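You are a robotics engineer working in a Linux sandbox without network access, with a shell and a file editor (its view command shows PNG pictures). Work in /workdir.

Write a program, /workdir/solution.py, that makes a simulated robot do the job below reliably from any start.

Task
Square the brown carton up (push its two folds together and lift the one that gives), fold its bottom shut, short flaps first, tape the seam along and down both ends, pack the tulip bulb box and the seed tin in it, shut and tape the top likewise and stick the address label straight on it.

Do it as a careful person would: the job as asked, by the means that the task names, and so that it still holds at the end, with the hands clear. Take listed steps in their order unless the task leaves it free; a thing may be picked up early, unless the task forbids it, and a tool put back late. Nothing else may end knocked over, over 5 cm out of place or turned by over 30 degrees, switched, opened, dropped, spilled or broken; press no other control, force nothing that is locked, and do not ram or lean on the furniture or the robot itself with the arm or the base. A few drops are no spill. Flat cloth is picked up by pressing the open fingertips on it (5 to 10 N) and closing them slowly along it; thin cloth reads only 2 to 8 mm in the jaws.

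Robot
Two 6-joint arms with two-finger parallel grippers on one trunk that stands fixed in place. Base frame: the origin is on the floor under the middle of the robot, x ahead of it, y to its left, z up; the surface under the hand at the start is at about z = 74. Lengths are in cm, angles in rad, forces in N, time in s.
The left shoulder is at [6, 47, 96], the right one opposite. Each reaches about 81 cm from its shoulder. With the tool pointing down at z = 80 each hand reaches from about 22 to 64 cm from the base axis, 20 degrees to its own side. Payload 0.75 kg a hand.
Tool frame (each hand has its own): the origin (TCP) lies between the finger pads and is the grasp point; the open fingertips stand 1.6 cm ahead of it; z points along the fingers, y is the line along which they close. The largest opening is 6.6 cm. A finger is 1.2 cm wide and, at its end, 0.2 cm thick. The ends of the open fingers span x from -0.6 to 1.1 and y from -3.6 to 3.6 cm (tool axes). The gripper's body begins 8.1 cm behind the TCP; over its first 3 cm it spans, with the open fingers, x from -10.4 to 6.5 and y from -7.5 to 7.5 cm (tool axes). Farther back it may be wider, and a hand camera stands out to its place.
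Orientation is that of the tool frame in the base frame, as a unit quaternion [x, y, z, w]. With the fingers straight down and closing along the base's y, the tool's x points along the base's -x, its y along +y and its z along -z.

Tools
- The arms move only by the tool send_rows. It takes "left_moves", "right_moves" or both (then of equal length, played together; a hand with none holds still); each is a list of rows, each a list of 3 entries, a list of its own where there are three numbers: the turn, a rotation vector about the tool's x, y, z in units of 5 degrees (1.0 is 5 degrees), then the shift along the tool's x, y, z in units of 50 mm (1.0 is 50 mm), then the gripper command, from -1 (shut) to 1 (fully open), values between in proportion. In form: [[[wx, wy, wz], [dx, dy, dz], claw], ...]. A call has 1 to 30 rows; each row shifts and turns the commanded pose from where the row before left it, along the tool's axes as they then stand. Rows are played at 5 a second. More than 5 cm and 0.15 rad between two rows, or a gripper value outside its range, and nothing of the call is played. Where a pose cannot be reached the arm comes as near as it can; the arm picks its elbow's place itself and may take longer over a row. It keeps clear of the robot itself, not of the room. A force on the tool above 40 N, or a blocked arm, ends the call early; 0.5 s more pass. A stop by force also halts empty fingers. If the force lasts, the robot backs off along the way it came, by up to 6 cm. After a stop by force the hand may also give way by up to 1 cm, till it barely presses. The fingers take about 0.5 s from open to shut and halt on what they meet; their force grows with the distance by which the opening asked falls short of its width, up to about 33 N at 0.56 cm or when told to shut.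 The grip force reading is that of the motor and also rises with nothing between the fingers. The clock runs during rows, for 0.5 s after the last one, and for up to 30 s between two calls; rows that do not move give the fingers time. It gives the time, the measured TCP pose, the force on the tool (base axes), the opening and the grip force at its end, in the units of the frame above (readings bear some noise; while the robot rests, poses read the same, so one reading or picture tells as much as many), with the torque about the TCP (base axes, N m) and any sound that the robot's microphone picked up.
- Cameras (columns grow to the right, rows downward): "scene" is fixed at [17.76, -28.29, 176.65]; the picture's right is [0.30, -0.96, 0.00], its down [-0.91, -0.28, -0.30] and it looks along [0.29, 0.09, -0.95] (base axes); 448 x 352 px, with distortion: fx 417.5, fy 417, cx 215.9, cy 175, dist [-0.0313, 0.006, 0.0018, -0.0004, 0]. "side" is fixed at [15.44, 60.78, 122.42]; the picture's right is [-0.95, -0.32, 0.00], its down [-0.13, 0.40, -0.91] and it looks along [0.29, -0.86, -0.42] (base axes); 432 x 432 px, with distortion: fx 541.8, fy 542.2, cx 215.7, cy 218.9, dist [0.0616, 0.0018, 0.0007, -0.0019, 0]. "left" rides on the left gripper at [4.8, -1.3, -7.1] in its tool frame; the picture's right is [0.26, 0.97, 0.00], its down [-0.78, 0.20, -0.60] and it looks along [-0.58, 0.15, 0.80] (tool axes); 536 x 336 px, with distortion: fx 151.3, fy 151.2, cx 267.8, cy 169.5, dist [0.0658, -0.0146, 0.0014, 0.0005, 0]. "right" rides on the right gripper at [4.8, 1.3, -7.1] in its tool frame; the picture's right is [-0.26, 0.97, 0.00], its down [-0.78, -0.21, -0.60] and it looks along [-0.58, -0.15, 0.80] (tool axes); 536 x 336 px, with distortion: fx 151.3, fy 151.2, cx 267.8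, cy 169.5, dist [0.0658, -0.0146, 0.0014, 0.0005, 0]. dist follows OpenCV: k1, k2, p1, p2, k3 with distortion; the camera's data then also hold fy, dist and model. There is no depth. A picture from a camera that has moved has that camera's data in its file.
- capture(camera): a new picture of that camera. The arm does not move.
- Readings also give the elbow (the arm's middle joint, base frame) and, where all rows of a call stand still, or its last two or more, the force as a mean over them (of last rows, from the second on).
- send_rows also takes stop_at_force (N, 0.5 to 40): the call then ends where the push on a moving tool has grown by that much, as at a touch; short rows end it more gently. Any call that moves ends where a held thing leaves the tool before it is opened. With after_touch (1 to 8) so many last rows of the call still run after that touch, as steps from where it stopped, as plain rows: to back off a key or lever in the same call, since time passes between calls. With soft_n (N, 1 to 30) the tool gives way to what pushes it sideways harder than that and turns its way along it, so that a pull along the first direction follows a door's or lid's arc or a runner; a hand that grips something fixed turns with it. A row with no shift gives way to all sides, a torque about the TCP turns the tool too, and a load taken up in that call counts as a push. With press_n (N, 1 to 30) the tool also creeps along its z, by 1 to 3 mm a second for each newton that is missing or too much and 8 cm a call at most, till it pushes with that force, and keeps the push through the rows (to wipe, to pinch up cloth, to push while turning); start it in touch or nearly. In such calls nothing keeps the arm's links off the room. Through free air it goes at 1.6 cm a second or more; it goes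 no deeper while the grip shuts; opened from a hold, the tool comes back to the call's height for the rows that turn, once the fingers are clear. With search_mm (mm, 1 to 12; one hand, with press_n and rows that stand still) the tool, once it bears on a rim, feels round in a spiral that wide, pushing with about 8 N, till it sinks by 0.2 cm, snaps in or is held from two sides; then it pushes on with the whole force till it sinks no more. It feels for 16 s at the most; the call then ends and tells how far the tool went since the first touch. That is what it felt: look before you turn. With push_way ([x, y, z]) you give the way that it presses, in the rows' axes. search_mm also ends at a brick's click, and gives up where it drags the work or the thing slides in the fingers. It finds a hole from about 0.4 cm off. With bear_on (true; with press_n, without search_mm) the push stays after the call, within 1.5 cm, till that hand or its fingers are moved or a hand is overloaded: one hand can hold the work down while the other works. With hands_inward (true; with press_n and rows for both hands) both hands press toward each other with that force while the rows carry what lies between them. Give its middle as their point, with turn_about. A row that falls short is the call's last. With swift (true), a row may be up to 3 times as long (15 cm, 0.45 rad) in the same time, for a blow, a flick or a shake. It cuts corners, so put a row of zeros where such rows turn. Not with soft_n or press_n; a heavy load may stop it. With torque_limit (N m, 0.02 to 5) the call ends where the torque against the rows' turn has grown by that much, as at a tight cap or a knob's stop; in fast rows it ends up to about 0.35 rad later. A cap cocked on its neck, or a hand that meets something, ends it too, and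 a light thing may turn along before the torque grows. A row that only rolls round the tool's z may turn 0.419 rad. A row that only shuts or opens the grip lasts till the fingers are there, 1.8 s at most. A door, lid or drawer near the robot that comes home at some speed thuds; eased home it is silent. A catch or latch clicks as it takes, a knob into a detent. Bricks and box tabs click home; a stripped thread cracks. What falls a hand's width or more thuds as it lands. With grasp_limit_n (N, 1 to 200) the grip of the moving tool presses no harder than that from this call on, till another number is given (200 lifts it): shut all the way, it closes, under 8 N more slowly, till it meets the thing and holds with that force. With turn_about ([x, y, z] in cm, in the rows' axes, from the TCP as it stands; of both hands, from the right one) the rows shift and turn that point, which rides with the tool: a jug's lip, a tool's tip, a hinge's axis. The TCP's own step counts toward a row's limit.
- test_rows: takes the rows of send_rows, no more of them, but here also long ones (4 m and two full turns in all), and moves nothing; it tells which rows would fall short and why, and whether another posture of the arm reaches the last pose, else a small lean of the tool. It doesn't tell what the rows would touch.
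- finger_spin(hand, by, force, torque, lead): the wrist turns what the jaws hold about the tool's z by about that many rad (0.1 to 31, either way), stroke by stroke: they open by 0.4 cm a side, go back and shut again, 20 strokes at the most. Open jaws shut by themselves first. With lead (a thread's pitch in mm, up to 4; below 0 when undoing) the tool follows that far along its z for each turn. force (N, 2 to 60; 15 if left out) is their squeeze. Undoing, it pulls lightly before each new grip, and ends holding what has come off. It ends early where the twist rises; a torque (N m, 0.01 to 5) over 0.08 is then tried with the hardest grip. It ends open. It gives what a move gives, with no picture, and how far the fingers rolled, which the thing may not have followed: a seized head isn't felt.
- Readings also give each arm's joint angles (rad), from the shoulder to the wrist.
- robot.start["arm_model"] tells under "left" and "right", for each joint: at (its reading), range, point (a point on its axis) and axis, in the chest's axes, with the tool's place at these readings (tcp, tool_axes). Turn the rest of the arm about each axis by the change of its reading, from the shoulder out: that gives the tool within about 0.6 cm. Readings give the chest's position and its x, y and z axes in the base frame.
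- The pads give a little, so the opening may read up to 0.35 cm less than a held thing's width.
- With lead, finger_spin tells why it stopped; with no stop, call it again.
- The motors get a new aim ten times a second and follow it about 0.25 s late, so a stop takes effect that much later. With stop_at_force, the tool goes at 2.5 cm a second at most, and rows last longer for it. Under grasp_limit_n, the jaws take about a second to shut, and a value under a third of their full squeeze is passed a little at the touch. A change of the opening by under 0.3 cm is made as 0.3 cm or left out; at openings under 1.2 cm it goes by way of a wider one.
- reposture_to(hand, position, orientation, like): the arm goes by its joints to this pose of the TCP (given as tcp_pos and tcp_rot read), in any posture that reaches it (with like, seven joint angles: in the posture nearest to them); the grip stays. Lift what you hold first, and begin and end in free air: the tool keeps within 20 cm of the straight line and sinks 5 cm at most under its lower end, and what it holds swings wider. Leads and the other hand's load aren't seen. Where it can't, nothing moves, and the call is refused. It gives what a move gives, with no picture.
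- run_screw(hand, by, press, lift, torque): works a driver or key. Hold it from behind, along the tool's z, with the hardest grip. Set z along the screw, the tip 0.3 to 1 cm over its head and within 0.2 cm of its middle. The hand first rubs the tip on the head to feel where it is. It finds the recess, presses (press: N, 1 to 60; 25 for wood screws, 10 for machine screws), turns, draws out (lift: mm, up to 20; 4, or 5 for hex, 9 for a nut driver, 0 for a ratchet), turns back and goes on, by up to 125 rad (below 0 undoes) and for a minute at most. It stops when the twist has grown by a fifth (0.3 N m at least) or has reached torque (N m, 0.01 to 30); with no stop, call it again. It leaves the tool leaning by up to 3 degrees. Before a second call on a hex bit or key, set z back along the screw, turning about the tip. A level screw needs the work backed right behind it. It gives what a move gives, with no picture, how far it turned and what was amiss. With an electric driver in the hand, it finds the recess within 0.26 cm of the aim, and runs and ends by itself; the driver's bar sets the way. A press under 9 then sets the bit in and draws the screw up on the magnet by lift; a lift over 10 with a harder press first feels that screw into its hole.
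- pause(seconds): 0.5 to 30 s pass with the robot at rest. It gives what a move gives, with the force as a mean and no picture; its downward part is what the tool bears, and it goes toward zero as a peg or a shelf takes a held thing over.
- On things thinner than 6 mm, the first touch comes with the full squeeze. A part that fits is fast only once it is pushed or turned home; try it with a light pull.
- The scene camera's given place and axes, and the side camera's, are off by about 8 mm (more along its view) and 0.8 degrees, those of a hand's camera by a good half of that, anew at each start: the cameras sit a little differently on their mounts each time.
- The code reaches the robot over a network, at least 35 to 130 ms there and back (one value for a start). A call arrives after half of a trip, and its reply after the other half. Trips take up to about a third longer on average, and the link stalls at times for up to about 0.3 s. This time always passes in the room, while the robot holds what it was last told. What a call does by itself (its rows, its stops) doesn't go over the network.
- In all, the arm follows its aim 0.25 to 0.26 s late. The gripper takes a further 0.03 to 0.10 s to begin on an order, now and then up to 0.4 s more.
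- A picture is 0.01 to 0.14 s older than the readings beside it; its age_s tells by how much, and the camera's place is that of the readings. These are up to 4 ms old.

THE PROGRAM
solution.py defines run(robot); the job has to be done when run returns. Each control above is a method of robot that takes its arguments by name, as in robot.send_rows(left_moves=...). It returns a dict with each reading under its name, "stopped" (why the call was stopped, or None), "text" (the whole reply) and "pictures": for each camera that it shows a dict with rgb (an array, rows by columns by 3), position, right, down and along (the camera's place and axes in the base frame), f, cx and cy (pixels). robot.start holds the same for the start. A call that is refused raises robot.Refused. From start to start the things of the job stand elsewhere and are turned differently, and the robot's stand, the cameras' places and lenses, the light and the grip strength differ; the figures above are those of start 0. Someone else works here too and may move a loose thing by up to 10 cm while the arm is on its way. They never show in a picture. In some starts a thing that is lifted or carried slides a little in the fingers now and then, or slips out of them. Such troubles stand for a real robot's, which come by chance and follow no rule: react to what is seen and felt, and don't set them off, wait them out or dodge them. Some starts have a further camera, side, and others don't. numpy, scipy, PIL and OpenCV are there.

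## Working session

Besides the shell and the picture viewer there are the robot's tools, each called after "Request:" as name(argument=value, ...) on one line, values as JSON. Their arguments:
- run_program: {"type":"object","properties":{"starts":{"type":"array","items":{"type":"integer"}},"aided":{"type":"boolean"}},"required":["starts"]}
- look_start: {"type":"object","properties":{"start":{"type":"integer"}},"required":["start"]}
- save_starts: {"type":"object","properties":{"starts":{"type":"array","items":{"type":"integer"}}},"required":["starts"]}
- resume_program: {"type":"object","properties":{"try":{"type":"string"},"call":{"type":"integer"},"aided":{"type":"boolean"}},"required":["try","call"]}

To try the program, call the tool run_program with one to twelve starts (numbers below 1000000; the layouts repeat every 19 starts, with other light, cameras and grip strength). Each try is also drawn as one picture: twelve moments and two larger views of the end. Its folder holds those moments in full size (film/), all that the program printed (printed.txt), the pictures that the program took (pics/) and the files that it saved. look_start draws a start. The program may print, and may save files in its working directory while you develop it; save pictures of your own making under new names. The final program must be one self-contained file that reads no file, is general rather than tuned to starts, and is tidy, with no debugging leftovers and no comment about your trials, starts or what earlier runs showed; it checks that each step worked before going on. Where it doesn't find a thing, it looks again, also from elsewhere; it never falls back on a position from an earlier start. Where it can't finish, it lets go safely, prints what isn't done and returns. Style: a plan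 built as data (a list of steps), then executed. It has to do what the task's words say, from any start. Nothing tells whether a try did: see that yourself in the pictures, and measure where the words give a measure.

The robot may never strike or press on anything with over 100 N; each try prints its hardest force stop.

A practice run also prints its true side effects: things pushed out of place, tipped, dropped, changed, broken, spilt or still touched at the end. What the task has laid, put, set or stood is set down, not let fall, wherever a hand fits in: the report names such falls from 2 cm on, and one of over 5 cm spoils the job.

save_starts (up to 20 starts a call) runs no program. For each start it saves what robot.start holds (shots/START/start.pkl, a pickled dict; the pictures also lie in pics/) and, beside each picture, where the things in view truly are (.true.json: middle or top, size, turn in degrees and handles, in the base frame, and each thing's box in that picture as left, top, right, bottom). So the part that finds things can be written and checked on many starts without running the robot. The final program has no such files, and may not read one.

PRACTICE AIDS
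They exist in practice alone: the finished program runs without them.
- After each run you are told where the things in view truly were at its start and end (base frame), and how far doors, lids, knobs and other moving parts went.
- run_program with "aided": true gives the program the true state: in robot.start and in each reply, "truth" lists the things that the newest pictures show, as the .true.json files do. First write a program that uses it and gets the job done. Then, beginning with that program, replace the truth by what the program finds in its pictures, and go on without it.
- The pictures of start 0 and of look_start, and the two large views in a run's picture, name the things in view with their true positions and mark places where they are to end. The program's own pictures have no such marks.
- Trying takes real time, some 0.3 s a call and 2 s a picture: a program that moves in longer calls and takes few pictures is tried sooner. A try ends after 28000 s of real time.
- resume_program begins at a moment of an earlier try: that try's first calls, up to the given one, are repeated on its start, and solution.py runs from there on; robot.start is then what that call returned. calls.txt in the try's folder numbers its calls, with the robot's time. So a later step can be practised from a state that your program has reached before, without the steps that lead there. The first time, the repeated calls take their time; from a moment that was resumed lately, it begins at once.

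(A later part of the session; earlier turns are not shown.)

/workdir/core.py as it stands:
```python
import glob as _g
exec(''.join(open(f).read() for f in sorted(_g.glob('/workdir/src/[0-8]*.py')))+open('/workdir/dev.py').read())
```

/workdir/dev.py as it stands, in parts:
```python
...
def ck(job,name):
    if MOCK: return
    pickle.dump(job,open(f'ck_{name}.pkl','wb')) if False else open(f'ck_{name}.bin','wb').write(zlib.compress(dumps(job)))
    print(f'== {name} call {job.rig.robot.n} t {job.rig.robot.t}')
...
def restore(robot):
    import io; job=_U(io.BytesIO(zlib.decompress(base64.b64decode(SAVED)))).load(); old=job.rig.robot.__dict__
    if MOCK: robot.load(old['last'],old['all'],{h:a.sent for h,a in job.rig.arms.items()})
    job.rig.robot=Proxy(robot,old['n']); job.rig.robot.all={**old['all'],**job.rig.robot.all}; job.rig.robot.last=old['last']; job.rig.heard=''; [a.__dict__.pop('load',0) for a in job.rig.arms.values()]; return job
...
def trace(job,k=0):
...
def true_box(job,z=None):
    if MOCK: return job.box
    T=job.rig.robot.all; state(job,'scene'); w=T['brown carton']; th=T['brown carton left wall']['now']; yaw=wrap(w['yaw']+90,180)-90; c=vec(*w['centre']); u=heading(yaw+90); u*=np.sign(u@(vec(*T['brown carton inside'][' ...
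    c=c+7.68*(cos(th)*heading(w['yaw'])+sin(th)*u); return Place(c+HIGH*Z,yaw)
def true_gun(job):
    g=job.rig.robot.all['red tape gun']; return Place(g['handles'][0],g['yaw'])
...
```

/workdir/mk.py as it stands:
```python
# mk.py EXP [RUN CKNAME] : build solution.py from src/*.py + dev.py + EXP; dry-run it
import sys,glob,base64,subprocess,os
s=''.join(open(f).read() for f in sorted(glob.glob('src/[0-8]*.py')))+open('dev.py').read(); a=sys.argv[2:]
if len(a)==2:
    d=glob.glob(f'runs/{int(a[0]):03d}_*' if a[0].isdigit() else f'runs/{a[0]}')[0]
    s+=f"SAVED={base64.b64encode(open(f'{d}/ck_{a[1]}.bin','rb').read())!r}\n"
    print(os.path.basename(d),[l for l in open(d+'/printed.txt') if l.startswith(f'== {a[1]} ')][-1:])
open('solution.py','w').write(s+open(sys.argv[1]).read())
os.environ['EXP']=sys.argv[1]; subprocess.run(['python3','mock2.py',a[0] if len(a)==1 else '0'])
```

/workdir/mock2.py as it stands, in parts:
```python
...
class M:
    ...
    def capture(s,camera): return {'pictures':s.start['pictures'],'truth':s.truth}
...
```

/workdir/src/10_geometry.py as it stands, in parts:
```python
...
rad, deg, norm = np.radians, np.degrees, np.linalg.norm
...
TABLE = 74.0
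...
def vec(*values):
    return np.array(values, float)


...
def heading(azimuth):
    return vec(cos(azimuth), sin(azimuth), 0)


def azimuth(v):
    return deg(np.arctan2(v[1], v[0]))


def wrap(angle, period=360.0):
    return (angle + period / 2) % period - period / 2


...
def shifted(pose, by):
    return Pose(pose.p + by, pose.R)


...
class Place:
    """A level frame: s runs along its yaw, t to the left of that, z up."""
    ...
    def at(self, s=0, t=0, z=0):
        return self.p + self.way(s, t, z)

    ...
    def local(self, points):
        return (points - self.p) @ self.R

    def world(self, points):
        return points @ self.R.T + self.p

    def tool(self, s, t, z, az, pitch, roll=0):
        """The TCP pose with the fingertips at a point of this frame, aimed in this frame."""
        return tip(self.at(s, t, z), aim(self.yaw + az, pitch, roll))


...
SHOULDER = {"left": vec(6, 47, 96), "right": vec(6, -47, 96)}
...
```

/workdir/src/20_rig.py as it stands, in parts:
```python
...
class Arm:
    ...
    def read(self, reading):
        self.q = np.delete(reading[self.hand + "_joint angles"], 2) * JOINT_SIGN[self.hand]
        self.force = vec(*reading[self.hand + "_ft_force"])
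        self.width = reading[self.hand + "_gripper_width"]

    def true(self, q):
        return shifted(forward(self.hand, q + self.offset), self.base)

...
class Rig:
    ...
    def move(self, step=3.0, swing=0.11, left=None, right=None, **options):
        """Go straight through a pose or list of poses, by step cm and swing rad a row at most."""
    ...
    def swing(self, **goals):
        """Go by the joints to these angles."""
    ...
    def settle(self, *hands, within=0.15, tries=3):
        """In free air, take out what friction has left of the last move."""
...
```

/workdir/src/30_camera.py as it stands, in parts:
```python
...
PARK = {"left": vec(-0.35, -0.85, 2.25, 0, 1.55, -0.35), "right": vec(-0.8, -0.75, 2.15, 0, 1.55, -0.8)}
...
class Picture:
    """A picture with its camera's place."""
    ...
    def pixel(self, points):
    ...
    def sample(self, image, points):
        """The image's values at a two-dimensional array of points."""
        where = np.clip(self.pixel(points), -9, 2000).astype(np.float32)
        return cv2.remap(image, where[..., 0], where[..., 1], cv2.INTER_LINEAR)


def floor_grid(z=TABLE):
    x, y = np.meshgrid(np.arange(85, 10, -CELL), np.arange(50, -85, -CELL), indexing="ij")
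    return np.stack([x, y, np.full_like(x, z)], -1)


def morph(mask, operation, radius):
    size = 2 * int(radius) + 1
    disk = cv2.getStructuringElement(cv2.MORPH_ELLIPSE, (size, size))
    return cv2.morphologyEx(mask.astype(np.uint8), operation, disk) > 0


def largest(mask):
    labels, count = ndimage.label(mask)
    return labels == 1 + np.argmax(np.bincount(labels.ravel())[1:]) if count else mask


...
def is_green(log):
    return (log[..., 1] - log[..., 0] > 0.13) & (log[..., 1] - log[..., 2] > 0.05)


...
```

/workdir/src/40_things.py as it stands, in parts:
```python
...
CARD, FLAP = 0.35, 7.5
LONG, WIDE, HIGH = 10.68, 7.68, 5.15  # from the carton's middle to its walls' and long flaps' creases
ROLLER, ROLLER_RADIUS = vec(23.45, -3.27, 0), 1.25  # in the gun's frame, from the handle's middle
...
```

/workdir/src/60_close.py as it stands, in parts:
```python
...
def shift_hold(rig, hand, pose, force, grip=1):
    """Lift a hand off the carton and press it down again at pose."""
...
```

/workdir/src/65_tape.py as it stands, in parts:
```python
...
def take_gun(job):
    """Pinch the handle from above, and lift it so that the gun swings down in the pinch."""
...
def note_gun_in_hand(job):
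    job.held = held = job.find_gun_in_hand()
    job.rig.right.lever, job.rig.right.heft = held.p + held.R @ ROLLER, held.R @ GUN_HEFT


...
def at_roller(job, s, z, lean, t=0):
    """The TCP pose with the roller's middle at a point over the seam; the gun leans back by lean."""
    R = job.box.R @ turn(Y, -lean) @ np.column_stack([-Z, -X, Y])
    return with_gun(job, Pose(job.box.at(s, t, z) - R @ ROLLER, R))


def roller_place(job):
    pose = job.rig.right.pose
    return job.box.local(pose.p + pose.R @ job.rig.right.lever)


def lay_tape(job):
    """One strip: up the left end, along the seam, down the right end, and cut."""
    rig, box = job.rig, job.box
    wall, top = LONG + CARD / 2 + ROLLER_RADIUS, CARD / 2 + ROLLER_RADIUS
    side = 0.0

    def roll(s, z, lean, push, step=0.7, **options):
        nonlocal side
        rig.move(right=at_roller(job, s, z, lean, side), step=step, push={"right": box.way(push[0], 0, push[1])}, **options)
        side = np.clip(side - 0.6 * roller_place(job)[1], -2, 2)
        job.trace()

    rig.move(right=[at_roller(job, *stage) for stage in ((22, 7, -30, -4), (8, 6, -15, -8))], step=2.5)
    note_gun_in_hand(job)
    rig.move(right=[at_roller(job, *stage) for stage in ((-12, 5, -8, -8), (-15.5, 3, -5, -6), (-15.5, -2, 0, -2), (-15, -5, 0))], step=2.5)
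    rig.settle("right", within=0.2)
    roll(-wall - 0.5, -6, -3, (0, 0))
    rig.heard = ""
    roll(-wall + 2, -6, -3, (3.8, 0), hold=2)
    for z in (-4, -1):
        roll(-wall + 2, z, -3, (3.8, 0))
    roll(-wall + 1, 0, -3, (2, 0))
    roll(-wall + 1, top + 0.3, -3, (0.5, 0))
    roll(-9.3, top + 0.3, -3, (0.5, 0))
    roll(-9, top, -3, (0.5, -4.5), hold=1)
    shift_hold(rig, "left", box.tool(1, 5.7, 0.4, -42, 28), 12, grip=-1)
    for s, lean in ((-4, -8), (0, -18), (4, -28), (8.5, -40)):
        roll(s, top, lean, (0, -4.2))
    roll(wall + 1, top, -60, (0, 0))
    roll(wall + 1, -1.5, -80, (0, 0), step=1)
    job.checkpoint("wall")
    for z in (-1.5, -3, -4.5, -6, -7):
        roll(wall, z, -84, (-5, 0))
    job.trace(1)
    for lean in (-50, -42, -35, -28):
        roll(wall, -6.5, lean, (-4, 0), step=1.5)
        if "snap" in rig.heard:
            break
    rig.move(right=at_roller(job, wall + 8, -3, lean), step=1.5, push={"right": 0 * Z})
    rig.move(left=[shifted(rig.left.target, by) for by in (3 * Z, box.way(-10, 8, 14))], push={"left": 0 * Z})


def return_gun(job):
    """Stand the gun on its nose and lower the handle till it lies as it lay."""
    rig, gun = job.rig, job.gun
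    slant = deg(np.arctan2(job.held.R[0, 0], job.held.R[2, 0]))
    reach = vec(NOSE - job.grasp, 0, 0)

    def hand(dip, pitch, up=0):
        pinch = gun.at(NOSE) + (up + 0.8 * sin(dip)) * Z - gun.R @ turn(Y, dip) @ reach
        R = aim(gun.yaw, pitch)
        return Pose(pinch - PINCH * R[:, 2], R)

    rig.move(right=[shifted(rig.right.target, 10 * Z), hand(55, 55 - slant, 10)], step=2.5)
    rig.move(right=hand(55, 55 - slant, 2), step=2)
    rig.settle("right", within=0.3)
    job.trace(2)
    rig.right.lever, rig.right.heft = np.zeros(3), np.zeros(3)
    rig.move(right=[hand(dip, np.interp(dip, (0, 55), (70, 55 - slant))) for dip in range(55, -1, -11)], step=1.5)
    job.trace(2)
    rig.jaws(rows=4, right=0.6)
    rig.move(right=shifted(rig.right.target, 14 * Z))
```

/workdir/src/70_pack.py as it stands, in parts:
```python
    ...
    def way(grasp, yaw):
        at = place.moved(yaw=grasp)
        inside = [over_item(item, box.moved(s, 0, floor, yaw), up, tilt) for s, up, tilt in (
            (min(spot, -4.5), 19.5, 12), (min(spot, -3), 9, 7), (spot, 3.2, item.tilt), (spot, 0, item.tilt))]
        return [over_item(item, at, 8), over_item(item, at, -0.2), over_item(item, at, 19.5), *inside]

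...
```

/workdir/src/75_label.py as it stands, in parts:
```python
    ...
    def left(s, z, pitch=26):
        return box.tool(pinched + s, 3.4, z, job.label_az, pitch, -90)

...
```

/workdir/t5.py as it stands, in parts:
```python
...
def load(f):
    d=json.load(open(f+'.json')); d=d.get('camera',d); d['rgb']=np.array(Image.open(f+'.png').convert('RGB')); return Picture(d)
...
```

View /workdir/v/a.png

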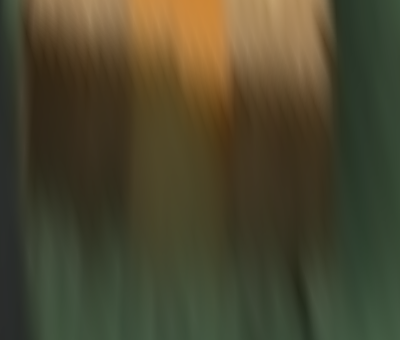

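```bash
cd /workdir && python3 - <<'E'
s=open('src/65_tape.py').read()
a=s.index('def lay_tape(job):'); b=s.index('def return_gun(job):')
s=s[:a]+'''def lay_tape(job):
    """One strip: up the left end, along the seam, down the right end, and cut."""
    rig, box = job.rig, job.box
    wall, top = LONG + CARD / 2 + ROLLER_RADIUS, CARD / 2 + ROLLER_RADIUS
    side = 0.0

    def roll(s, z, lean, push, step=0.7, **options):
        """Move the roller, keeping it over the seam; tell whether tape was heard to unwind."""
        nonlocal side
        rips = rig.heard.count("rip")
        rig.move(right=at_roller(job, s, z, lean, side), step=step, push={"right": box.way(push[0], 0, push[1])}, **options)
        side = np.clip(side - 0.6 * roller_place(job)[1], -2, 2)
        job.trace()
        return rig.heard.count("rip") > rips

    rig.move(right=[at_roller(job, *stage) for stage in ((22, 7, -30, -4), (8, 6, -15, -8))], step=2.5)
    note_gun_in_hand(job)
    rig.move(right=[at_roller(job, *stage) for stage in ((-12, 5, -8, -8), (-15.5, 3, -5, -6), (-15.5, -2, 0, -2), (-15, -5, 0))], step=2.5)
    rig.settle("right", within=0.2)
    roll(-wall - 0.5, -5.3, -3, (0, 0))
    rig.heard = ""
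    roll(-wall + 2, -5.3, -3, (3.8, 0), hold=2)
    for z in (-3.5, -1.5):
        roll(-wall + 2, z, -3, (3.8, 0))
    roll(-wall + 0.6, -0.3, -3, (1.5, 0))
    roll(-wall + 0.6, top + 0.3, -3, (0.5, 0))
    roll(-9.3, top + 0.3, -3, (0.5, 0))
    force = 6.5
    roll(-9, top, -3, (0.5, -force), hold=1)
    shift_hold(rig, "left", box.tool(1, 5.7, 0.4, -42, 28), 12, grip=-1)
    for s in np.linspace(-6, 8.4, 6):
        if not roll(s, top, np.interp(s, (-9, -4, 8.5), (-3, -8, -38)), (0, -force)):
            force = min(force + 2, 11)
    roll(wall + 1, top, -60, (0, 0))
    roll(wall + 1.2, -3.2, -80, (0, 0), step=1)
    job.checkpoint("wall")
    for z in (-3.2, -4.5, -6, -6.8):
        roll(wall, z, -84, (-5, 0))
    job.trace(1)
    for lean in (-50, -42, -35, -28):
        roll(wall, -6.5, lean, (-4, 0), step=1.5)
        if "snap" in rig.heard:
            break
    rig.move(right=at_roller(job, wall + 8, -3, lean), step=1.5, push={"right": 0 * Z})
    rig.move(left=[shifted(rig.left.target, by) for by in (3 * Z, box.way(-10, 8, 14))], push={"left": 0 * Z})


'''+s[b:]
open('src/65_tape.py','w').write(s)
E
cat > e.py <<'E'
@safe
def run(robot):
    job=restore(robot); rig=job.rig; r=rig.robot
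    job.gun=true_gun(job); take_gun(job); note_gun_in_hand(job); lay_tape(job); return_gun(job); rig.swing(**PARK); job.box=true_box(job); r.capture(camera='side'); ck(job,'shut')
E
python3 mk.py e.py 78 held
```

```text
mock ok, calls 51 rows 310 min room 0.188 hands near (e.py line: cm) {}
078_start4 ['== held call 426 t 601.6\n']
```

Request:
resume_program(try="078_start4", call=426, aided=true)

```text
start 4: the program ran to its end; ended at 697 s after 78 calls; force stops 0; side effects: none; picture: runs/080_start4/film.png
truly, at the start (base frame, cm): brown carton middle [36.9, -9.4, 74.2], turned -96.0 degrees; tulip bulb box middle [34.3, 11.4, 77.5], turned -30.0 degrees; brown carton inside top [32.4, -8.9, 81.8], turned -96.0 degrees; seed tin middle [30.4, 23.0, 77.7], turned 141.0 degrees; address label middle [55.1, 17.2, 81.5], turned -88.0 degrees; brown carton left wall middle [37.2, -6.4, 74.8], turned to 2.0 degrees (shut 90.0, open 0.0); brown carton left bottom flap middle [28.8, -5.5, 74.8], turned to 0.0 degrees (shut 90.0, open 0.0); brown carton front bottom flap middle [28.0, -8.4, 74.2], turned to 0.0 degrees (shut 90.0, open 0.0); brown carton back wall middle [35.3, -24.3, 75.1], turned to 178.0 degrees (shut 90.0, open 0.0); brown carton left top flap middle [45.6, -7.3, 74.8], turned to 0.0 degrees (shut 90.0, open 0.0); brown carton back bottom flap middle [26.4, -23.3, 75.1], turned to 0.0 degrees (shut 90.0, open 0.0); brown carton front top flap middle [45.7, -10.3, 74.2], turned to 0.0 degrees (shut 90.0, open 0.0); brown carton right wall middle [35.0, -27.3, 74.4], turned to 2.0 degrees (shut 90.0, open 0.0); brown carton back top flap middle [44.1, -25.2, 75.1], turned to 0.0 degrees (shut 90.0, open 0.0); brown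 carton right bottom flap middle [26.5, -26.4, 74.4], turned to -0.0 degrees (shut 90.0, open 0.0); label feeder middle [57.7, 17.3, 77.7], turned -88.0 degrees
truly, at the end (base frame, cm): brown carton middle [41.6, -2.7, 79.2], turned -61.0 degrees; tulip bulb box middle [35.7, -6.6, 77.9], turned 30.0 degrees; address label middle [55.1, 17.2, 81.5], turned -88.0 degrees
truly, parts that move: brown carton left wall turns from 90 (shut) to 0 (open) degrees: 2 at the start, 2 to 88.7 on the way, 88.7 at the end; brown carton left bottom flap turns from 90 (shut) to 0 (open) degrees: 0 at the start, 0 to 0 on the way, 0 at the end; brown carton front bottom flap turns from 90 (shut) to 0 (open) degrees: 0 at the start, 0 to 90 on the way, 90 at the end; brown carton back wall turns from 90 (shut) to 0 (open) degrees: 178 at the start, 91.3 to 178 on the way, 91.3 at the end; brown carton left top flap turns from 90 (shut) to 0 (open) degrees: 0 at the start, 0 to 90 on the way, 90 at the end; brown carton back bottom flap turns from 90 (shut) to 0 (open) degrees: 0 at the start, 0 to 0 on the way, 0 at the end; brown carton front top flap turns from 90 (shut) to 0 (open) degrees: 0 at the start, 0 to 90.3 on the way, 90.3 at the end; brown carton right wall turns from 90 (shut) to 0 (open) degrees: 2 at the start, 2 to 88.7 on the way, 88.7 at the end
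  held [-0.63  0.12  0.77] 37.4
  held [-0.73  0.17  0.14] 38.8
   [-12.6   0.   -5.3] [-12.7  -0.1  -5.3] [-12.9  -0.4  -5.3] -4.0 [-7.  6. -3.] 2.16
RIP, SNAP, RIP    [-10.1   0.1  -5.3] [-9.2  0.8 -4.6] [-11.8   0.8  -4.8] -8.0 [-13.   7.  -3.] 2.32
RIP    [-10.1  -0.4  -3.5] [-9.2  0.5 -2.5] [-12.1   0.4  -2.8] -9.0 [-10.   2.  -8.] 2.32
RIP    [-10.1  -0.7  -1.5] [-9.1  0.4 -0.6] [-12.    0.2  -0.9] -9.0 [-9.  1. -8.] 2.32
   [-11.5  -0.9  -0.3] [-9.9  0.1  0.7] [-11.6   0.1   0.4] -6.0 [ 4. -5. -5.] 2.22
   [-11.5  -1.    1.7] [-10.7  -0.7   2.4] [-11.2  -0.7   2.1] -3.0 [ 5. -5. -8.] 2.16
   [-9.3 -0.6  1.7] [-8.8 -0.5  1.9] [-9.4 -0.4  1.6] -4.0 [-7.  6. -1.] 2.16
RIP    [-9.  -0.2  1.4] [-9.2 -1.4  1.5] [-9.7 -1.5  1.3] -5.0 [-6.  4.  5.] 2.16
RIP    [-6.   0.6  1.4] [-7.3 -1.1  1.5] [-7.8 -1.   1.3] -9.0 [-4.  5.  4.] 2.16
RIP    [-3.1  1.3  1.4] [-3.6 -0.2  1.4] [-4.2 -0.   1.2] -12.0 [-3.  5.  4.] 2.16
RIP    [-0.2  1.4  1.4] [0.4 0.5 1.4] [-0.3  0.5  1.3] -17.0 [-2.  6.  2.] 2.16
RIP    [2.6 1.1 1.4] [4.1 0.4 1.4] [3.3 0.8 1.3] -23.0 [-2.  5.  3.] 2.16
RIP    [5.5 0.8 1.4] [7.6 0.1 1.3] [7.  0.4 1.2] -28.0 [-1.  2.  4.] 2.16
RIP    [8.4 0.7 1.4] [10.1 -0.6  0.4] [8.2 0.3 1.2] -39.0 [-1. -0.  7.] 2.24
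RIP    [13.1  1.1  1.4] [13.5  2.   2.5] [12.9  2.8  2.5] -60.0 [-3. -4. -4.] 2.16
   [13.3 -0.1 -3.2] [13.9  1.1 -2.1] [13.3  1.8 -2.1] -80.0 [-3. -3. -2.] 2.16
== wall call 476 t 665.4
RIP    [12.1 -0.7 -3.2] [12.3 -0.5 -2.5] [12.   0.4 -3.6] -80.0 [ 9.  1. -3.] 2.22
RIP    [12.1 -0.4 -4.5] [12.2 -0.3 -3.7] [12.1  0.7 -5.1] -80.0 [ 4. -4. -1.] 2.24
SNAP, RIP    [12.1 -0.2 -6. ] [12.1 -0.1 -5.2] [12.1  1.  -6.6] -80.0 [ 4. -3. -1.] 2.24
   [12.1 -0.1 -6.8] [12.2  0.  -5.8] [12.1  1.1 -7.3] -80.0 [ 5. -4. -1.] 2.24
     backT=90 frontB=90 frontT=90 leftT=90 leftW=89 rightT=90 c=[35.  -6.6 79.2] yaw=-61 ez=0.00 a=[0. 0. 1.]
   [12.1 -0.1 -6.5] [10.9  1.3 -4.1] [12.2  2.6 -5.6] -47.0 [ 6.  4. -7.] 2.26
SNAP   gun [50.9, -47.2, 99.7] 25.0 67 [75.7, 106.4]
 r tip [ 51.2 -47.4  98.5] err [0.11 0.03 0.28] [ 0.1 -0.6 -0.1] F [-4.  0. -3.] w 2.16
  gun [41.5, -52.3, 77.0] 27.0 1 [74.0, 79.9]
 r tip [ 41.7 -52.   76. ] err [ 0.78 -0.09  0.72] [ 0.1 -1.6 -0.4] F [-4. -0.  3.] w 2.18
     
== shut call 504 t 696.5
```

```bash
cd /workdir && python3 - <<'E'
s=open('src/65_tape.py').read()
s=s.replace("roll(-wall - 0.5, -5.3, -3, (0, 0))","roll(-wall - 0.5, -5.1, -3, (0, 0))").replace("roll(-wall + 2, -5.3,","roll(-wall + 2, -5.1,")
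s=s.replace("for z in (-3.2, -4.5, -6, -6.8):","for z in (-3.2, -3.9, -4.6):").replace("""    for lean in (-50, -42, -35, -28):
        roll(wall, -6.5, lean""","""    rig.heard = ""
    for lean in (-50, -42, -35, -28):
        roll(wall, -5.3, lean""")
open('src/65_tape.py','w').write(s)
E
cat lay2.py; python3 lay2.py; python3 -c "
from PIL import Image; print(Image.open('/workdir/v/a.png').size)"
```

```text
exec(open('core.py').read())
import pickle,json
from PIL import Image,ImageDraw
tiles=[]
for n in range(19):
    s=pickle.load(open(f'shots/{n}/start.pkl','rb')); P=Picture(s['pictures']['scene']); T={t['name']:t for t in json.load(open(f'shots/{n}/pics/000_scene.true.json'))['things']}
    k=2.4; x,y=np.meshgrid(np.arange(78,12,-1/k),np.arange(45,-75,-1/k),indexing='ij'); im=Image.fromarray(P.sample(P.rgb,np.stack([x,y,x*0+74],-1))); d=ImageDraw.Draw(im)
    px=lambda p:((45-p[1])*k,(78-p[0])*k)
    def rect(c,yaw,sx,sy,col): e=heading(yaw)[:2]; a=heading(yaw+90)[:2]; d.polygon([px(vec(*c[:2])+i*sx/2*e+j*sy/2*a) for i,j in ((1,1),(1,-1),(-1,-1),(-1,1))],outline=col)
    for nm,col in (('tulip bulb box','red'),('seed tin','cyan'),('label feeder','blue')):
        if nm in T: t=T[nm]; rect(t['centre'],t['yaw'],*t['size'][:2],col)
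    rect((36,-4),-60,21.7,15.7,'yellow'); d.text((2,2),str(n),fill='red'); tiles.append(im)
w,h=tiles[0].size; M=Image.new('RGB',(w*4,h*5))
for i,t in enumerate(tiles): M.paste(t,(w*(i%4),h*(i//4)))
M.save('v/a.png'); print(M.size)
(1152, 795)
(1152, 795)
```

View /workdir/v/a.png

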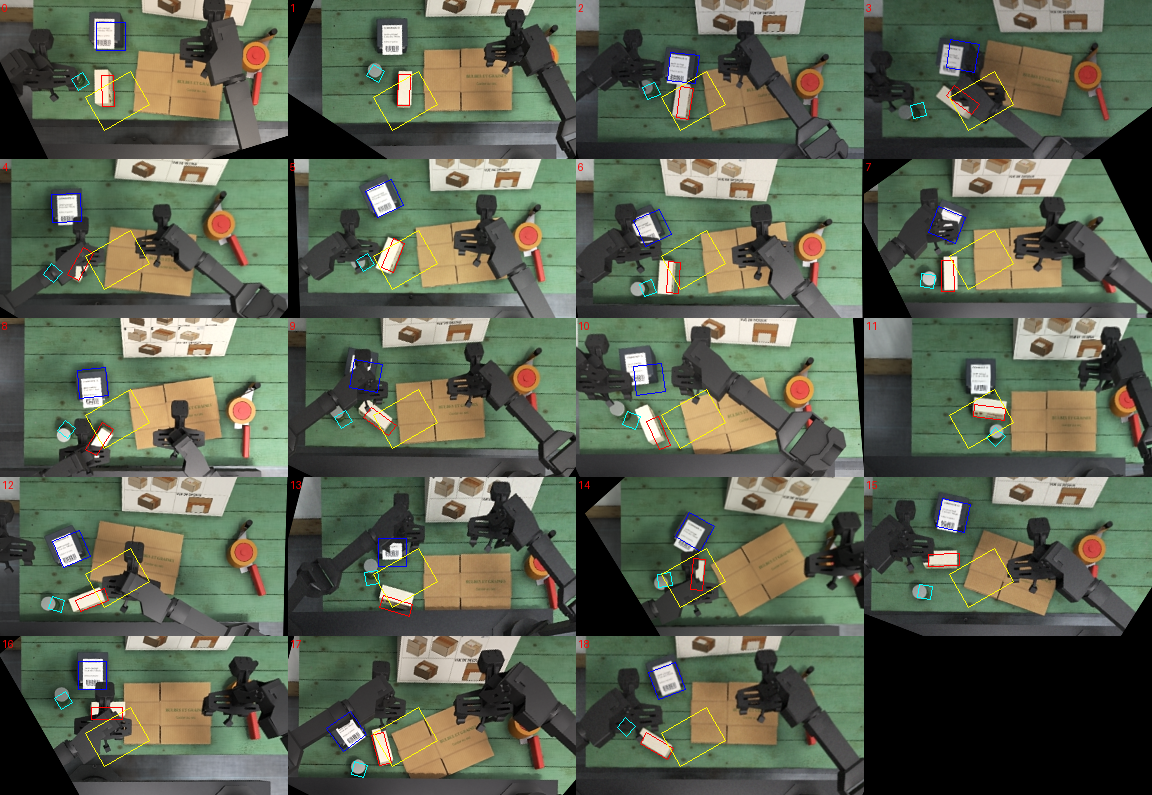

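```bash
cd /workdir && cat > lay3.py <<'E'
from core import *
import pickle,json
def layout(n):
    s=pickle.load(open(f'shots/{n}/start.pkl','rb')); T={}
    import glob
    for f in sorted(glob.glob(f'shots/{n}/pics/*.true.json')): T.update({t['name']:t for t in json.load(open(f))['things']})
    if 'brown carton left wall' in T:
        t=T['brown carton left wall']; yaw=azimuth(vec(*t['axis']))+90; L=vec(*t['centre'][:2],TABLE)-7.68*heading(yaw)
    else:
        t=T['brown carton back wall']; yaw=azimuth(vec(*t['axis']))+90; L=vec(*t['centre'][:2],TABLE)-26*heading(yaw)
    return s,T,Place(L,wrap(yaw))
if __name__=='__main__':
  for n in range(19):
    s,T,L=layout(n); P=Picture(s['pictures']['scene']); pts=floor_grid(); g=largest(morph(is_green(P.sample(P.log,pts)),cv2.MORPH_CLOSE,3))
    gp=pts[g]; edge=np.percentile(gp[(gp[:,1]>-60)&(gp[:,1]<20),0],0.5); left=np.percentile(gp[gp[:,0]<55,1],99.7)
    f=T['label feeder']; F=Place(f['centre'],f['yaw']+90); cs=F.world(np.array([[i*x,j*6,0] for i,x in ((1,5.9),(-1,5.9)) for j in (1,-1)]))
    c=lambda k:(np.round(T[k]['centre'][:2]).astype(int).tolist(),round(wrap(T[k]['yaw'],180))) if k in T else None
    d=L.p-SHOULDER['left']
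    print(n,'edge',round(edge),'left',round(left),'L',L.p[:2].round().astype(int),round(L.yaw),'r',round(norm(d[:2])),'az',round(azimuth(d)),'feed',F.p[:2].round().astype(int),round(F.yaw),'loc',L.local(F.p)[:2].round().astype(int),'tul',c('tulip bulb box'),'tin',c('seed tin')[0],'gun',c('red tape gun'))
E
python3 lay3.py
```

```text
0 edge 28 left 32 L [ 44 -12] -95 r 70 az -57 feed [63 -1] 0 loc [-12  18] tul ([40, 0], 1) tin [44, 11] gun ([50, -61], -7)Traceback (most recent call last):
  File "/workdir/lay3.py", line 16, in <module>
    f=T['label feeder']; F=Place(f['centre'],f['yaw']+90); cs=F.world(np.array([[i*x,j*6,0] for i,x in ((1,5.9),(-1,5.9)) for j in (1,-1)]))
      ~^^^^^^^^^^^^^^^^
KeyError: 'label feeder'
```

```bash
cd /workdir && sed -i "s/f=T\['label feeder'\]; F=Place(f\['centre'\],f\['yaw'\]+90);/f=T['address label']; F=Place(f['centre'],f['yaw']+90).moved(2.6);/" lay3.py && python3 lay3.py
```

```text
0 edge 28 left 32 L [ 44 -12] -95 r 70 az -57 feed [63 -1] 0 loc [-12  18] tul ([40, 0], 1) tin [44, 11] gun ([50, -61], -7)
1 edge 27 left 31 L [ 45 -11] -90 r 70 az -56 feed [62  2] 0 loc [-13  17] tul ([40, -3], -2) tin [47, 8] gun ([49, -60], 10)
2 edge 19 left 36 L [ 37 -10] -80 r 64 az -62 feed [50  0] -7 loc [-8 15] tul ([35, 0], -8) tin [40, 14] gun None
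3 edge 21 left 38 L [51 -5] -101 r 69 az -49 feed [55  4] -9 loc [-10   2] tul ([36, 4], 53) tin [32, 22] gun None
4 edge 28 left 40 L [38  1] -96 r 56 az -55 feed [58 17] 2 loc [-18  18] tul ([34, 11], -30) tin [30, 23] gun None
5 edge 22 left 37 L [ 38 -10] -83 r 65 az -61 feed [61  5] 25 loc [-12  25] tul ([38, 1], -22) tin [35, 13] gun ([42, -56], 11)
6 edge 18 left 38 L [ 35 -10] -82 r 64 az -63 feed [49 13] 24 loc [-21  17] tul ([29, 4], -4) tin [24, 15] gun ([38, -55], -5)
7 edge 18 left 39 L [35  0] -88 r 55 az -58 feed [51 10] -22 loc [-10  16] tul ([29, 10], 1) tin [27, 18] gun None
8 edge 17 left 35 L [ 37 -10] -81 r 65 az -61 feed [51  6] 5 loc [-14  16] tul ([27, 4], -33) tin [32, 17] gun None
9 edge 24 left 38 L [37 -3] -85 r 58 az -58 feed [54 12] -10 loc [-13  19] tul ([35, 7], 53) tin [36, 22] gun None
10 edge 22 left 44 L [28 -4] -74 r 55 az -66 feed [52 15] 7 loc [-11  28] tul ([30, 10], 23) tin [35, 22] gun None
11 edge 20 left 26 L [ 35 -16] -90 r 70 az -65 feed [52 -4] 0 loc [-13  17] tul ([39, -7], 83) tin [28, -10] gun ([39, -65], 10)
12 edge 18 left 37 L [48  5] -100 r 59 az -45 feed [48 15] 23 loc [-10  -1] tul ([27, 7], -68) tin [25, 21] gun None
13 edge 23 left 31 L [ 30 -11] -90 r 63 az -68 feed [47  2] 0 loc [-13  17] tul ([24, 0], 73) tin [36, 10] gun None
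14 edge 28 left 26 L [ 32 -18] -61 r 70 az -68 feed [55 -4] -30 loc [-1 27] tul ([37, -6], -6) tin [35, 8] gun None
15 edge 22 left 42 L [45 -1] -109 r 62 az -51 feed [62  8] -11 loc [-14  13] tul ([44, 12], -88) tin [30, 20] gun None
16 edge 36 left 35 L [45 -6] -90 r 66 az -54 feed [62  6] 0 loc [-13  17] tul ([46, 0], -90) tin [51, 18] gun ([49, -55], 10)
17 edge 20 left 40 L [26 -2] -66 r 53 az -68 feed [38 21] 36 loc [-16  21] tul ([31, 6], 15) tin [22, 15] gun None
18 edge 23 left 41 L [46 -3] -91 r 64 az -52 feed [59  7] 20 loc [-11  13] tul ([32, 11], 59) tin [40, 24] gun ([47, -48], 10)
```

```bash
cd /workdir && for r in 033 034 037 042; do echo "--- $r"; cat runs/${r}_start4/printed.txt | cut -c1-170 | head -34; done; tail -14 runs/034_start4/solution.py | grep -v SAVED | cut -c1-260
```

```text
--- 033
 l tip [38.3  1.7 74.1] err [0.7  0.43 0.26] [-0.5  0.6  1.2] F [ 3. 28.  1.] w 0.0
 r tip [ 34.  -35.1  75.8] err [0.6  0.96 0.41] [ 2.6 -1.1 -1.9] F [ -3. -24.  -2.] w 0.0
== lift call 73 t 112.8
88 9.8 [  2. -22.   1.]; 
--- 034
d 36.62
 l tip [38.3  1.7 74.1] err [ 0.16 -0.05  0.29] [-0.3  0.   0.2] F [-2. 13.  0.] w 0.0
 r tip [ 35.3 -32.8  82.2] err [0.61 1.15 1.03] [ 3.4 -1.5 -2. ] F [ 0. -8. -1.] w 0.0
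     leftW=40 c=[ 36.8 -14.6  79.2] yaw=-95 ez=-0.02 a=[ 1.   -0.09  0.  ]
d 34.63
 l tip [38.3  1.7 74.1] err [-0.4  -0.36  0.01] [ 0.7 -1.  -1.2] F [ 6. -0. -2.] w 0.0
 r tip [ 35.7 -28.   86.7] err [0.14 0.83 1.01] [ 2.4 -1.1 -0.6] F [-1. -4. -1.] w 0.0
     leftW=62 c=[ 36.6 -12.4  81.4] yaw=-95 ez=0.01 a=[ 1.   -0.09  0.  ]
d 31.67
     leftW=19 c=[ 36.2 -16.4  76.8] yaw=-94 ez=0.00 a=[ 1.   -0.07  0.  ]
     leftW=19 c=[ 36.2 -16.4  76.8] yaw=-94 ez=0.00 a=[ 1.   -0.07  0.  ]
== half call 81 t 122.1
 r tip [ 35.6 -29.9  78.7] err [0.74 0.17 0.64] [ 0.6 -1.2 -0.5] F [-2. -1.  1.] w 6.56
     leftW=12 c=[ 36.2 -16.6  76. ] yaw=-94 ez=0.00 a=[ 1.   -0.07  0.  ]
 l tip [38.3  1.7 74.1] err [-1.12 -1.17  0.33] [-0.3 -0.3 -1.2] F [ 4. -1. -3.] w 0.0
 r tip [ 36.  -24.5  85.5] err [-0.04  1.39  1.19] [ 2.1 -0.7 -0.1] F [ 0.  1. -3.] w 6.56
     leftW=12 c=[ 36.2 -17.   76. ] yaw=-94 ez=0.00 a=[ 1.   -0.07  0.  ]
 l tip [38.3  1.7 74.1] err [-0.84 -1.43  0.98] [-0.5 -1.3 -1.8] F [ 2. -2.  0.] w 0.0
 r tip [ 36.5 -19.2  88.1] err [-0.33  1.13  0.93] [ 2.  -0.4  0.1] F [-4. -2.  0.] w 6.56
     leftW=12 c=[ 36.2 -17.4  76. ] yaw=-95 ez=0.00 a=[ 1.   -0.08  0.  ]
 l tip [37.6 -6.2 74.7] err [-0.47 -2.01  2.15] [-2.4 -0.5  0.1] F [-4.  6.  2.] w 0.0
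 r tip [ 35.8 -27.2  88.1] err [-0.18  1.33  1.05] [ 1.9 -0.7 -0.2] F [ 4.  3. -2.] w 6.56
     leftW=12 c=[ 36.2 -17.4  76. ] yaw=-95 ez=0.00 a=[ 1.   -0.08  0.  ]
     leftW=11 c=[ 36.1 -17.3  75.9] yaw=-94 ez=0.00 a=[ 1.   -0.07  0.  ]
 r tip [ 36.4 -20.8  87.4] err [-0.43  0.52  0.15] [-0.5 -0.3  1.2] F [-2. -2.  1.] w 6.56
     leftW=11 c=[ 36.1 -17.3  75.9] yaw=-94 ez=0.00 a=[ 1.   -0.07  0.  ]
 r tip [ 36.7 -17.   83.8] err [-0.37  0.53  0.06] [-0.1 -0.1  0.9] F [-4. -3.  2.] w 6.56
     leftW=11 c=[ 36.1 -17.3  75.9] yaw=-94 ez=0.00 a=[ 1.   -0.07  0.  ]
     leftW=11 c=[ 36.1 -17.3  75.9] yaw=-94 ez=0.00 a=[ 1.   -0.07  0.  ]
     leftW=11 c=[ 36.1 -17.3  75.9] yaw=-94 ez=0.00 a=[ 1.   -0.07  0.  ]
     
== tube call 103 t 151.7
--- 037
 l tip [38.4  2.4 74.9] err [ 0.07 -0.91  1.07] [-0.5 -1.3 -0.2] F [-4.  3.  3.] w 6.6
 l tip [38.3  1.4 74.9] err [ 0.15 -0.8   0.96] [-0.5 -1.5 -0.4] F [-4.  3.  3.] w 6.6
     leftW=25 c=[ 36.6 -15.4  77.6] yaw=-94 ez=0.00 a=[ 1.   -0.07  0.  ]
 l tip [38.3  1.7 74.9] err [ 0.29 -0.91  1.01] [-0.6 -0.8  0.2] F [1. 2. 3.] w 6.6
 r tip [ 36.  -24.5  84.7] err [0.4  0.53 1.03] [ 1.3 -1.  -0.4] F [ 1. -2. -3.] w 6.6
     leftW=56 c=[ 36.8 -13.   80.6] yaw=-95 ez=0.00 a=[ 1.   -0.08  0.  ]
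 l tip [38.4  1.9 74.9] err [ 0.37 -0.8   0.9 ] [-0.6 -1.4 -0.1] F [ 2.  0. -1.] w 6.6
 r tip [ 36.9 -14.9  87.3] err [0.24 0.33 0.72] [ 0.7 -0.5 -0.3] F [-4. -5.  1.] w 6.6
     leftW=106 c=[37.1 -7.7 81.7] yaw=-95 ez=0.02 a=[ 1.   -0.08  0.  ]
 l tip [37.7 -6.  75.4] err [ 0.25 -1.13  1.8 ] [-1.6 -1.2  0.2] F [-4.  6.  2.] w 6.6
 r tip [ 36.2 -22.8  87.3] err [0.21 0.45 0.75] [ 1.3 -0.8 -0.3] F [ 4.  1. -1.] w 6.6
     leftW=112 c=[ 36.4 -16.2  81.3] yaw=-95 ez=0.00 a=[ 1.   -0.08  0.  ]
 r tip [ 36.2 -22.8  87.3] err [-0.22 -0.01  0.36] [ 0.  -0.5  0.4] F [ 3. -1. -0.] w 6.58
     leftW=108 c=[ 36.2 -16.2  81.5] yaw=-95 ez=0.00 a=[ 1.   -0.08  0.  ]
 r tip [ 36.4 -19.8  86.1] err [-0.21  0.36  0.2 ] [-0.1 -0.7  0.8] F [-2. -2.  2.] w 6.58
     leftW=120 c=[ 36.4 -13.6  80.9] yaw=-94 ez=0.00 a=[ 1.   -0.07  0.  ]
 r tip [ 36.7 -17.   83. ] err [0.13 0.31 0.77] [ 0.4 -0.7  0.4] F [-5. -7. 15.] w 6.54
     leftW=135 c=[ 36.9 -11.2  79.6] yaw=-94 ez=0.00 a=[ 1.   -0.07  0.  ]
     leftW=98 c=[ 36.6 -15.3  81.8] yaw=-94 ez=0.00 a=[ 1.   -0.07  0.  ]
     leftW=83 c=[ 36.4 -17.3  81.8] yaw=-94 ez=0.00 a=[ 1.   -0.07  0.  ]
     
== tube call 107 t 162.5
--- 042
 r tip [ 30.  -17.8  89.7] err [ 0.06 -0.05 -0.03] [-0.   0.2 -0.2] F [-1.  1.  2.] w 6.56
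     backB=-7 leftW=83 c=[ 36.4 -17.4  81.9] yaw=-94 ez=-0.00 a=[ 1.   -0.07 -0.02]
 r tip [ 45.  -10.8  96. ] err [0.11 0.01 0.07] [-0.3 -0.4  0.1] F [-4. -4. -2.] w 0.28
     leftW=82 c=[ 38.6 -12.9  89.1] yaw=-64 ez=0.03 a=[ 0.1   0.02 -0.99]
 r tip [ 45.  -10.8  92.7] err [ 0.33 -0.23  0.14] [-0.1 -0.3 -0.1] F [2. 1. 8.] w 0.28
     
   box [ 38.2 -13.3  86.6] -64.0 83.0
== stand call 123 t 192.3
 l tip [32.7 -7.9 95.3] err [-0.19 -0.2   0.64] [-0.2  0.  -0.3] F [-5. 10.  1.] w 0.0
 r tip [ 39.1 -21.   95.3] err [ 0.7  -1.05 -0.14] [-0.3 -0.6 -1.7] F [ 5. -3.  5.] w 0.0
     leftB=41 leftW=86 rightB=32 c=[ 38.2 -13.2  86.6] yaw=-63 ez=0.00 a=[ 0.  0. -1.]
 l tip [33.2 -8.9 91.8] err [-0.04 -0.43  0.8 ] [-0.7 -0.4 -0.4] F [ 1. -2.  6.] w 0.0
 r tip [ 38.6 -20.   91.8] err [0.15 0.17 0.41] [ 0.6 -0.8 -0.7] F [2. 1. 7.] w 0.0
     leftB=77 leftW=87 rightB=81 c=[ 38.2 -13.   86.6] yaw=-63 ez=0.00 a=[ 0.  0. -1.]
 l tip [32.3 -6.9 88.7] err [ 0.19 -0.89  2.  ] [-2.4 -1.   0.2] F [  5. -11.   8.] w 0.0
 r tip [ 39.6 -21.9  88.7] err [-0.84  2.1   1.8 ] [ 1.8  0.2 -1.9] F [-4.  6. 23.] w 0.0
     leftB=103 leftW=88 rightB=102 c=[ 38.1 -13.   86.6] yaw=-63 ez=0.00 a=[ 0.  0. -1.]
     leftB=53 leftW=88 rightB=52 c=[ 38.2 -13.3  86.6] yaw=-63 ez=0.00 a=[ 0.  0. -1.]
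   box [ 38.2 -13.4  86.6] -63.0 88.0
== short call 135 t 206.9
    rig.move(right=[shifted(arc(35,3),8*Z),shifted(cage(H,e,22,RR),1.5*e+9*Z)]); state(job,'scene'); ck(job,'half')
    rig.move(right=[shifted(cage(H,e,22,RR),1.5*e),cage(H,e,22,RR)],step=1.5); show(job,'right'); state(job,'scene')
    for th0,th1,P in ((30,55,4),(60,80,3)):
        A=np.arange(th0,th1+1,5)
        rig.move(left=[l(-0.3,zl,np.interp(x,(55,80),(55,48))) for x in A],right=[cage(H,e,x,RR) for x in A],step=1,push={'left':0.8*P*e-6*Z,'right':-P*e}); show(job,*HANDS); state(job,'scene')
    s=8
    rig.move(left=l(-0.3,zl+.6,48),push={'left':2*e})
    rig.move(left=l(-0.3+s,zl+.6,48),right=cage(H+s*e,e,80,RR),step=1); H=H+s*e; show(job,*HANDS); state(job,'scene')
    rig.stay('right',rows=2,push={'right':-3*e-7*Z})
    rig.move(left=[l(4,2,48),l(-2,20,48)],push={'left':0*e}); state(job,'scene')
    for A in (np.arange(85,111,5),np.arange(115,136,5)):
        rig.move(right=[cage(H,e,x,RR) for x in A],step=1,hold=2); show(job,'right'); state(job,'scene')
    rig.move(right=[cage(H,e,x,RR) for x in np.arange(130,89,-5)],step=1,push={'right':0*e}); state(job,'scene')
    P=rig.right.target; rig.move(right=shifted(P,-8*P.R[:,2])); state(job,'scene'); rig.swing(**PARK); state(job,'scene'); ck(job,'tube')
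```

```bash
cd /workdir && grep -v SAVED runs/034_start4/solution.py | tail -24 | head -11 | cut -c1-300; ls runs | tail -50 | tr '\n' ' '; head -3 runs/037_start4/calls.txt; grep -n "ck(" runs/03[5-6]_start4/solution.py | tail -4 | cut -c1-200; for r in 035 036; do grep == runs/${r}_start4/printed.txt; done; sed -n 72,90p runs/037_start4/calls.txt | tr '\n' ';'
```

```text
    job=restore(robot); rig=job.rig; r=rig.robot; T=r.all
    P=rig.left.target; yaw=azimuth(P.R[:,2]); e=heading(yaw); L=tip_of(P)+0.3*e; zl=L[2]-TABLE; L[2]=TABLE; H=L+21.38*e; RR=aim(yaw+180,65,90); RV=aim(yaw+180,88,90)
    l=lambda d,z,p=66:tip(L+d*e+z*Z,aim(yaw,p,-90))
    dist=lambda:print('d',norm(tip_of(rig.left.pose)-tip_of(rig.right.pose)).round(2))
    arc=lambda x,d=0:tip(H+(15.35*np.cos(rad(x))+0.45+d)*e+(15.35*np.sin(rad(x))-0.6)*Z,RV); dist()
    for th0,th1,P in ((15,35,6),(40,60,3)):
        A=np.arange(th0,th1+1,5)
        rig.move(left=[l(-0.3,zl,np.interp(x,(35,60),(66,55))) for x in A],right=[arc(x) for x in A],step=1,push={'left':0.8*P*e-8*Z,'right':-P*e}); show(job,*HANDS); state(job,'scene'); dist()
    rig.move(right=[arc(x) for x in (50,40)]+[arc(35,3)],step=1.5,push={'right':0*e}); state(job,'scene')
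    rig.right.grip=1
    rig.move(right=[shifted(arc(35,3),8*Z),shifted(cage(H,e,22,RR),1.5*e+9*Z)]); state(job,'scene'); ck(job,'half')
031_start4 032_start4 033_start4 034_start4 035_start4 036_start4 037_start4 038_start4 039_start4 040_start4 041_start4 042_start4 043_start4 044_start4 045_start4 046_start4 047_start4 048_start4 049_start4 050_start4 051_start4 052_start4 053_start4 054_start4 055_start4 056_start4 057_start4 058_start4 059_start4 060_start4 061_start4 062_start4 063_start4 064_start4 065_start4 066_start4 067_start4 068_start4 069_start4 070_start4 071_start4 072_start4 073_start4 074_start4 075_start4 076_start4 077_start4 078_start4 079_start4 080_start4 1 2.0 s reposture_to
2 4.7 s reposture_to
3 4.8 s capture
runs/036_start4/solution.py:632:    rig.robot.capture(camera='scene'); ck(job,'cal'); return job
runs/036_start4/solution.py:636:    d=vec(*g['centre'])-h; u=unit(d-v*(v@d)); G=np.column_stack([u,v,np.cross(u,v)]); rel=Pose(P.R.T@(h-P.p),P.R.T@G)
runs/036_start4/solution.py:640:    return Pose(roller-23.45*u+3.27*v,np.column_stack([u,v,np.cross(u,v)]))
runs/036_start4/solution.py:672:    P=rig.right.target; rig.move(right=shifted(P,-8*P.R[:,2])); state(job,'scene'); rig.swing(**PARK); state(job); ck(job,'tube')
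== half call 81 t 124.6
== tube call 103 t 154.1
72 111.2 s send_rows;73 112.8 s send_rows;74 115.4 s send_rows;75 115.5 s capture;76 119.7 s send_rows;77 119.8 s capture;78 122.6 s send_rows;79 122.6 s capture;80 124.6 s send_rows;81 124.7 s capture;82 126.3 s send_rows;83 129.5 s send_rows;84 130.9 s send_rows;85 132.7 s send_rows;86 133.7 s send_rows;87 133.8 s capture;88 136.7 s send_rows;89 136.7 s capture;90 140.9 s send_rows;
```

```bash
cd /workdir && cat > t6.py <<'E'
from lay3 import *
from PIL import Image
tiles=[]
for n in (1,3,7,8,11,12,15,5):
    s,T,L=layout(n); P=Picture(s['pictures']['scene'])
    col=[]
    for c,k in ((np.mean([T['tulip bulb box']['centre'],T['seed tin']['centre']],0),13),(T['address label']['centre'],10),(L.at(48,0,4),22)):
        p=P.pixel(vec(*c)); r=k*P.K[0,0]/norm(P.p-c); col.append(np.array(Image.fromarray(P.rgb).resize((140,140),Image.BICUBIC,box=None) .crop((0,0,0,0)).resize((1,1)) if 0 else Image.fromarray(P.rgb).crop((p[0]-r,p[1]-r,p[0]+r,p[1]+r)).resize((140,140),Image.BICUBIC)))
    tiles.append(np.vstack(col))
Image.fromarray(np.hstack(tiles)).save('v/a.png')
E
python3 t6.py
```

```text
(no output)
```

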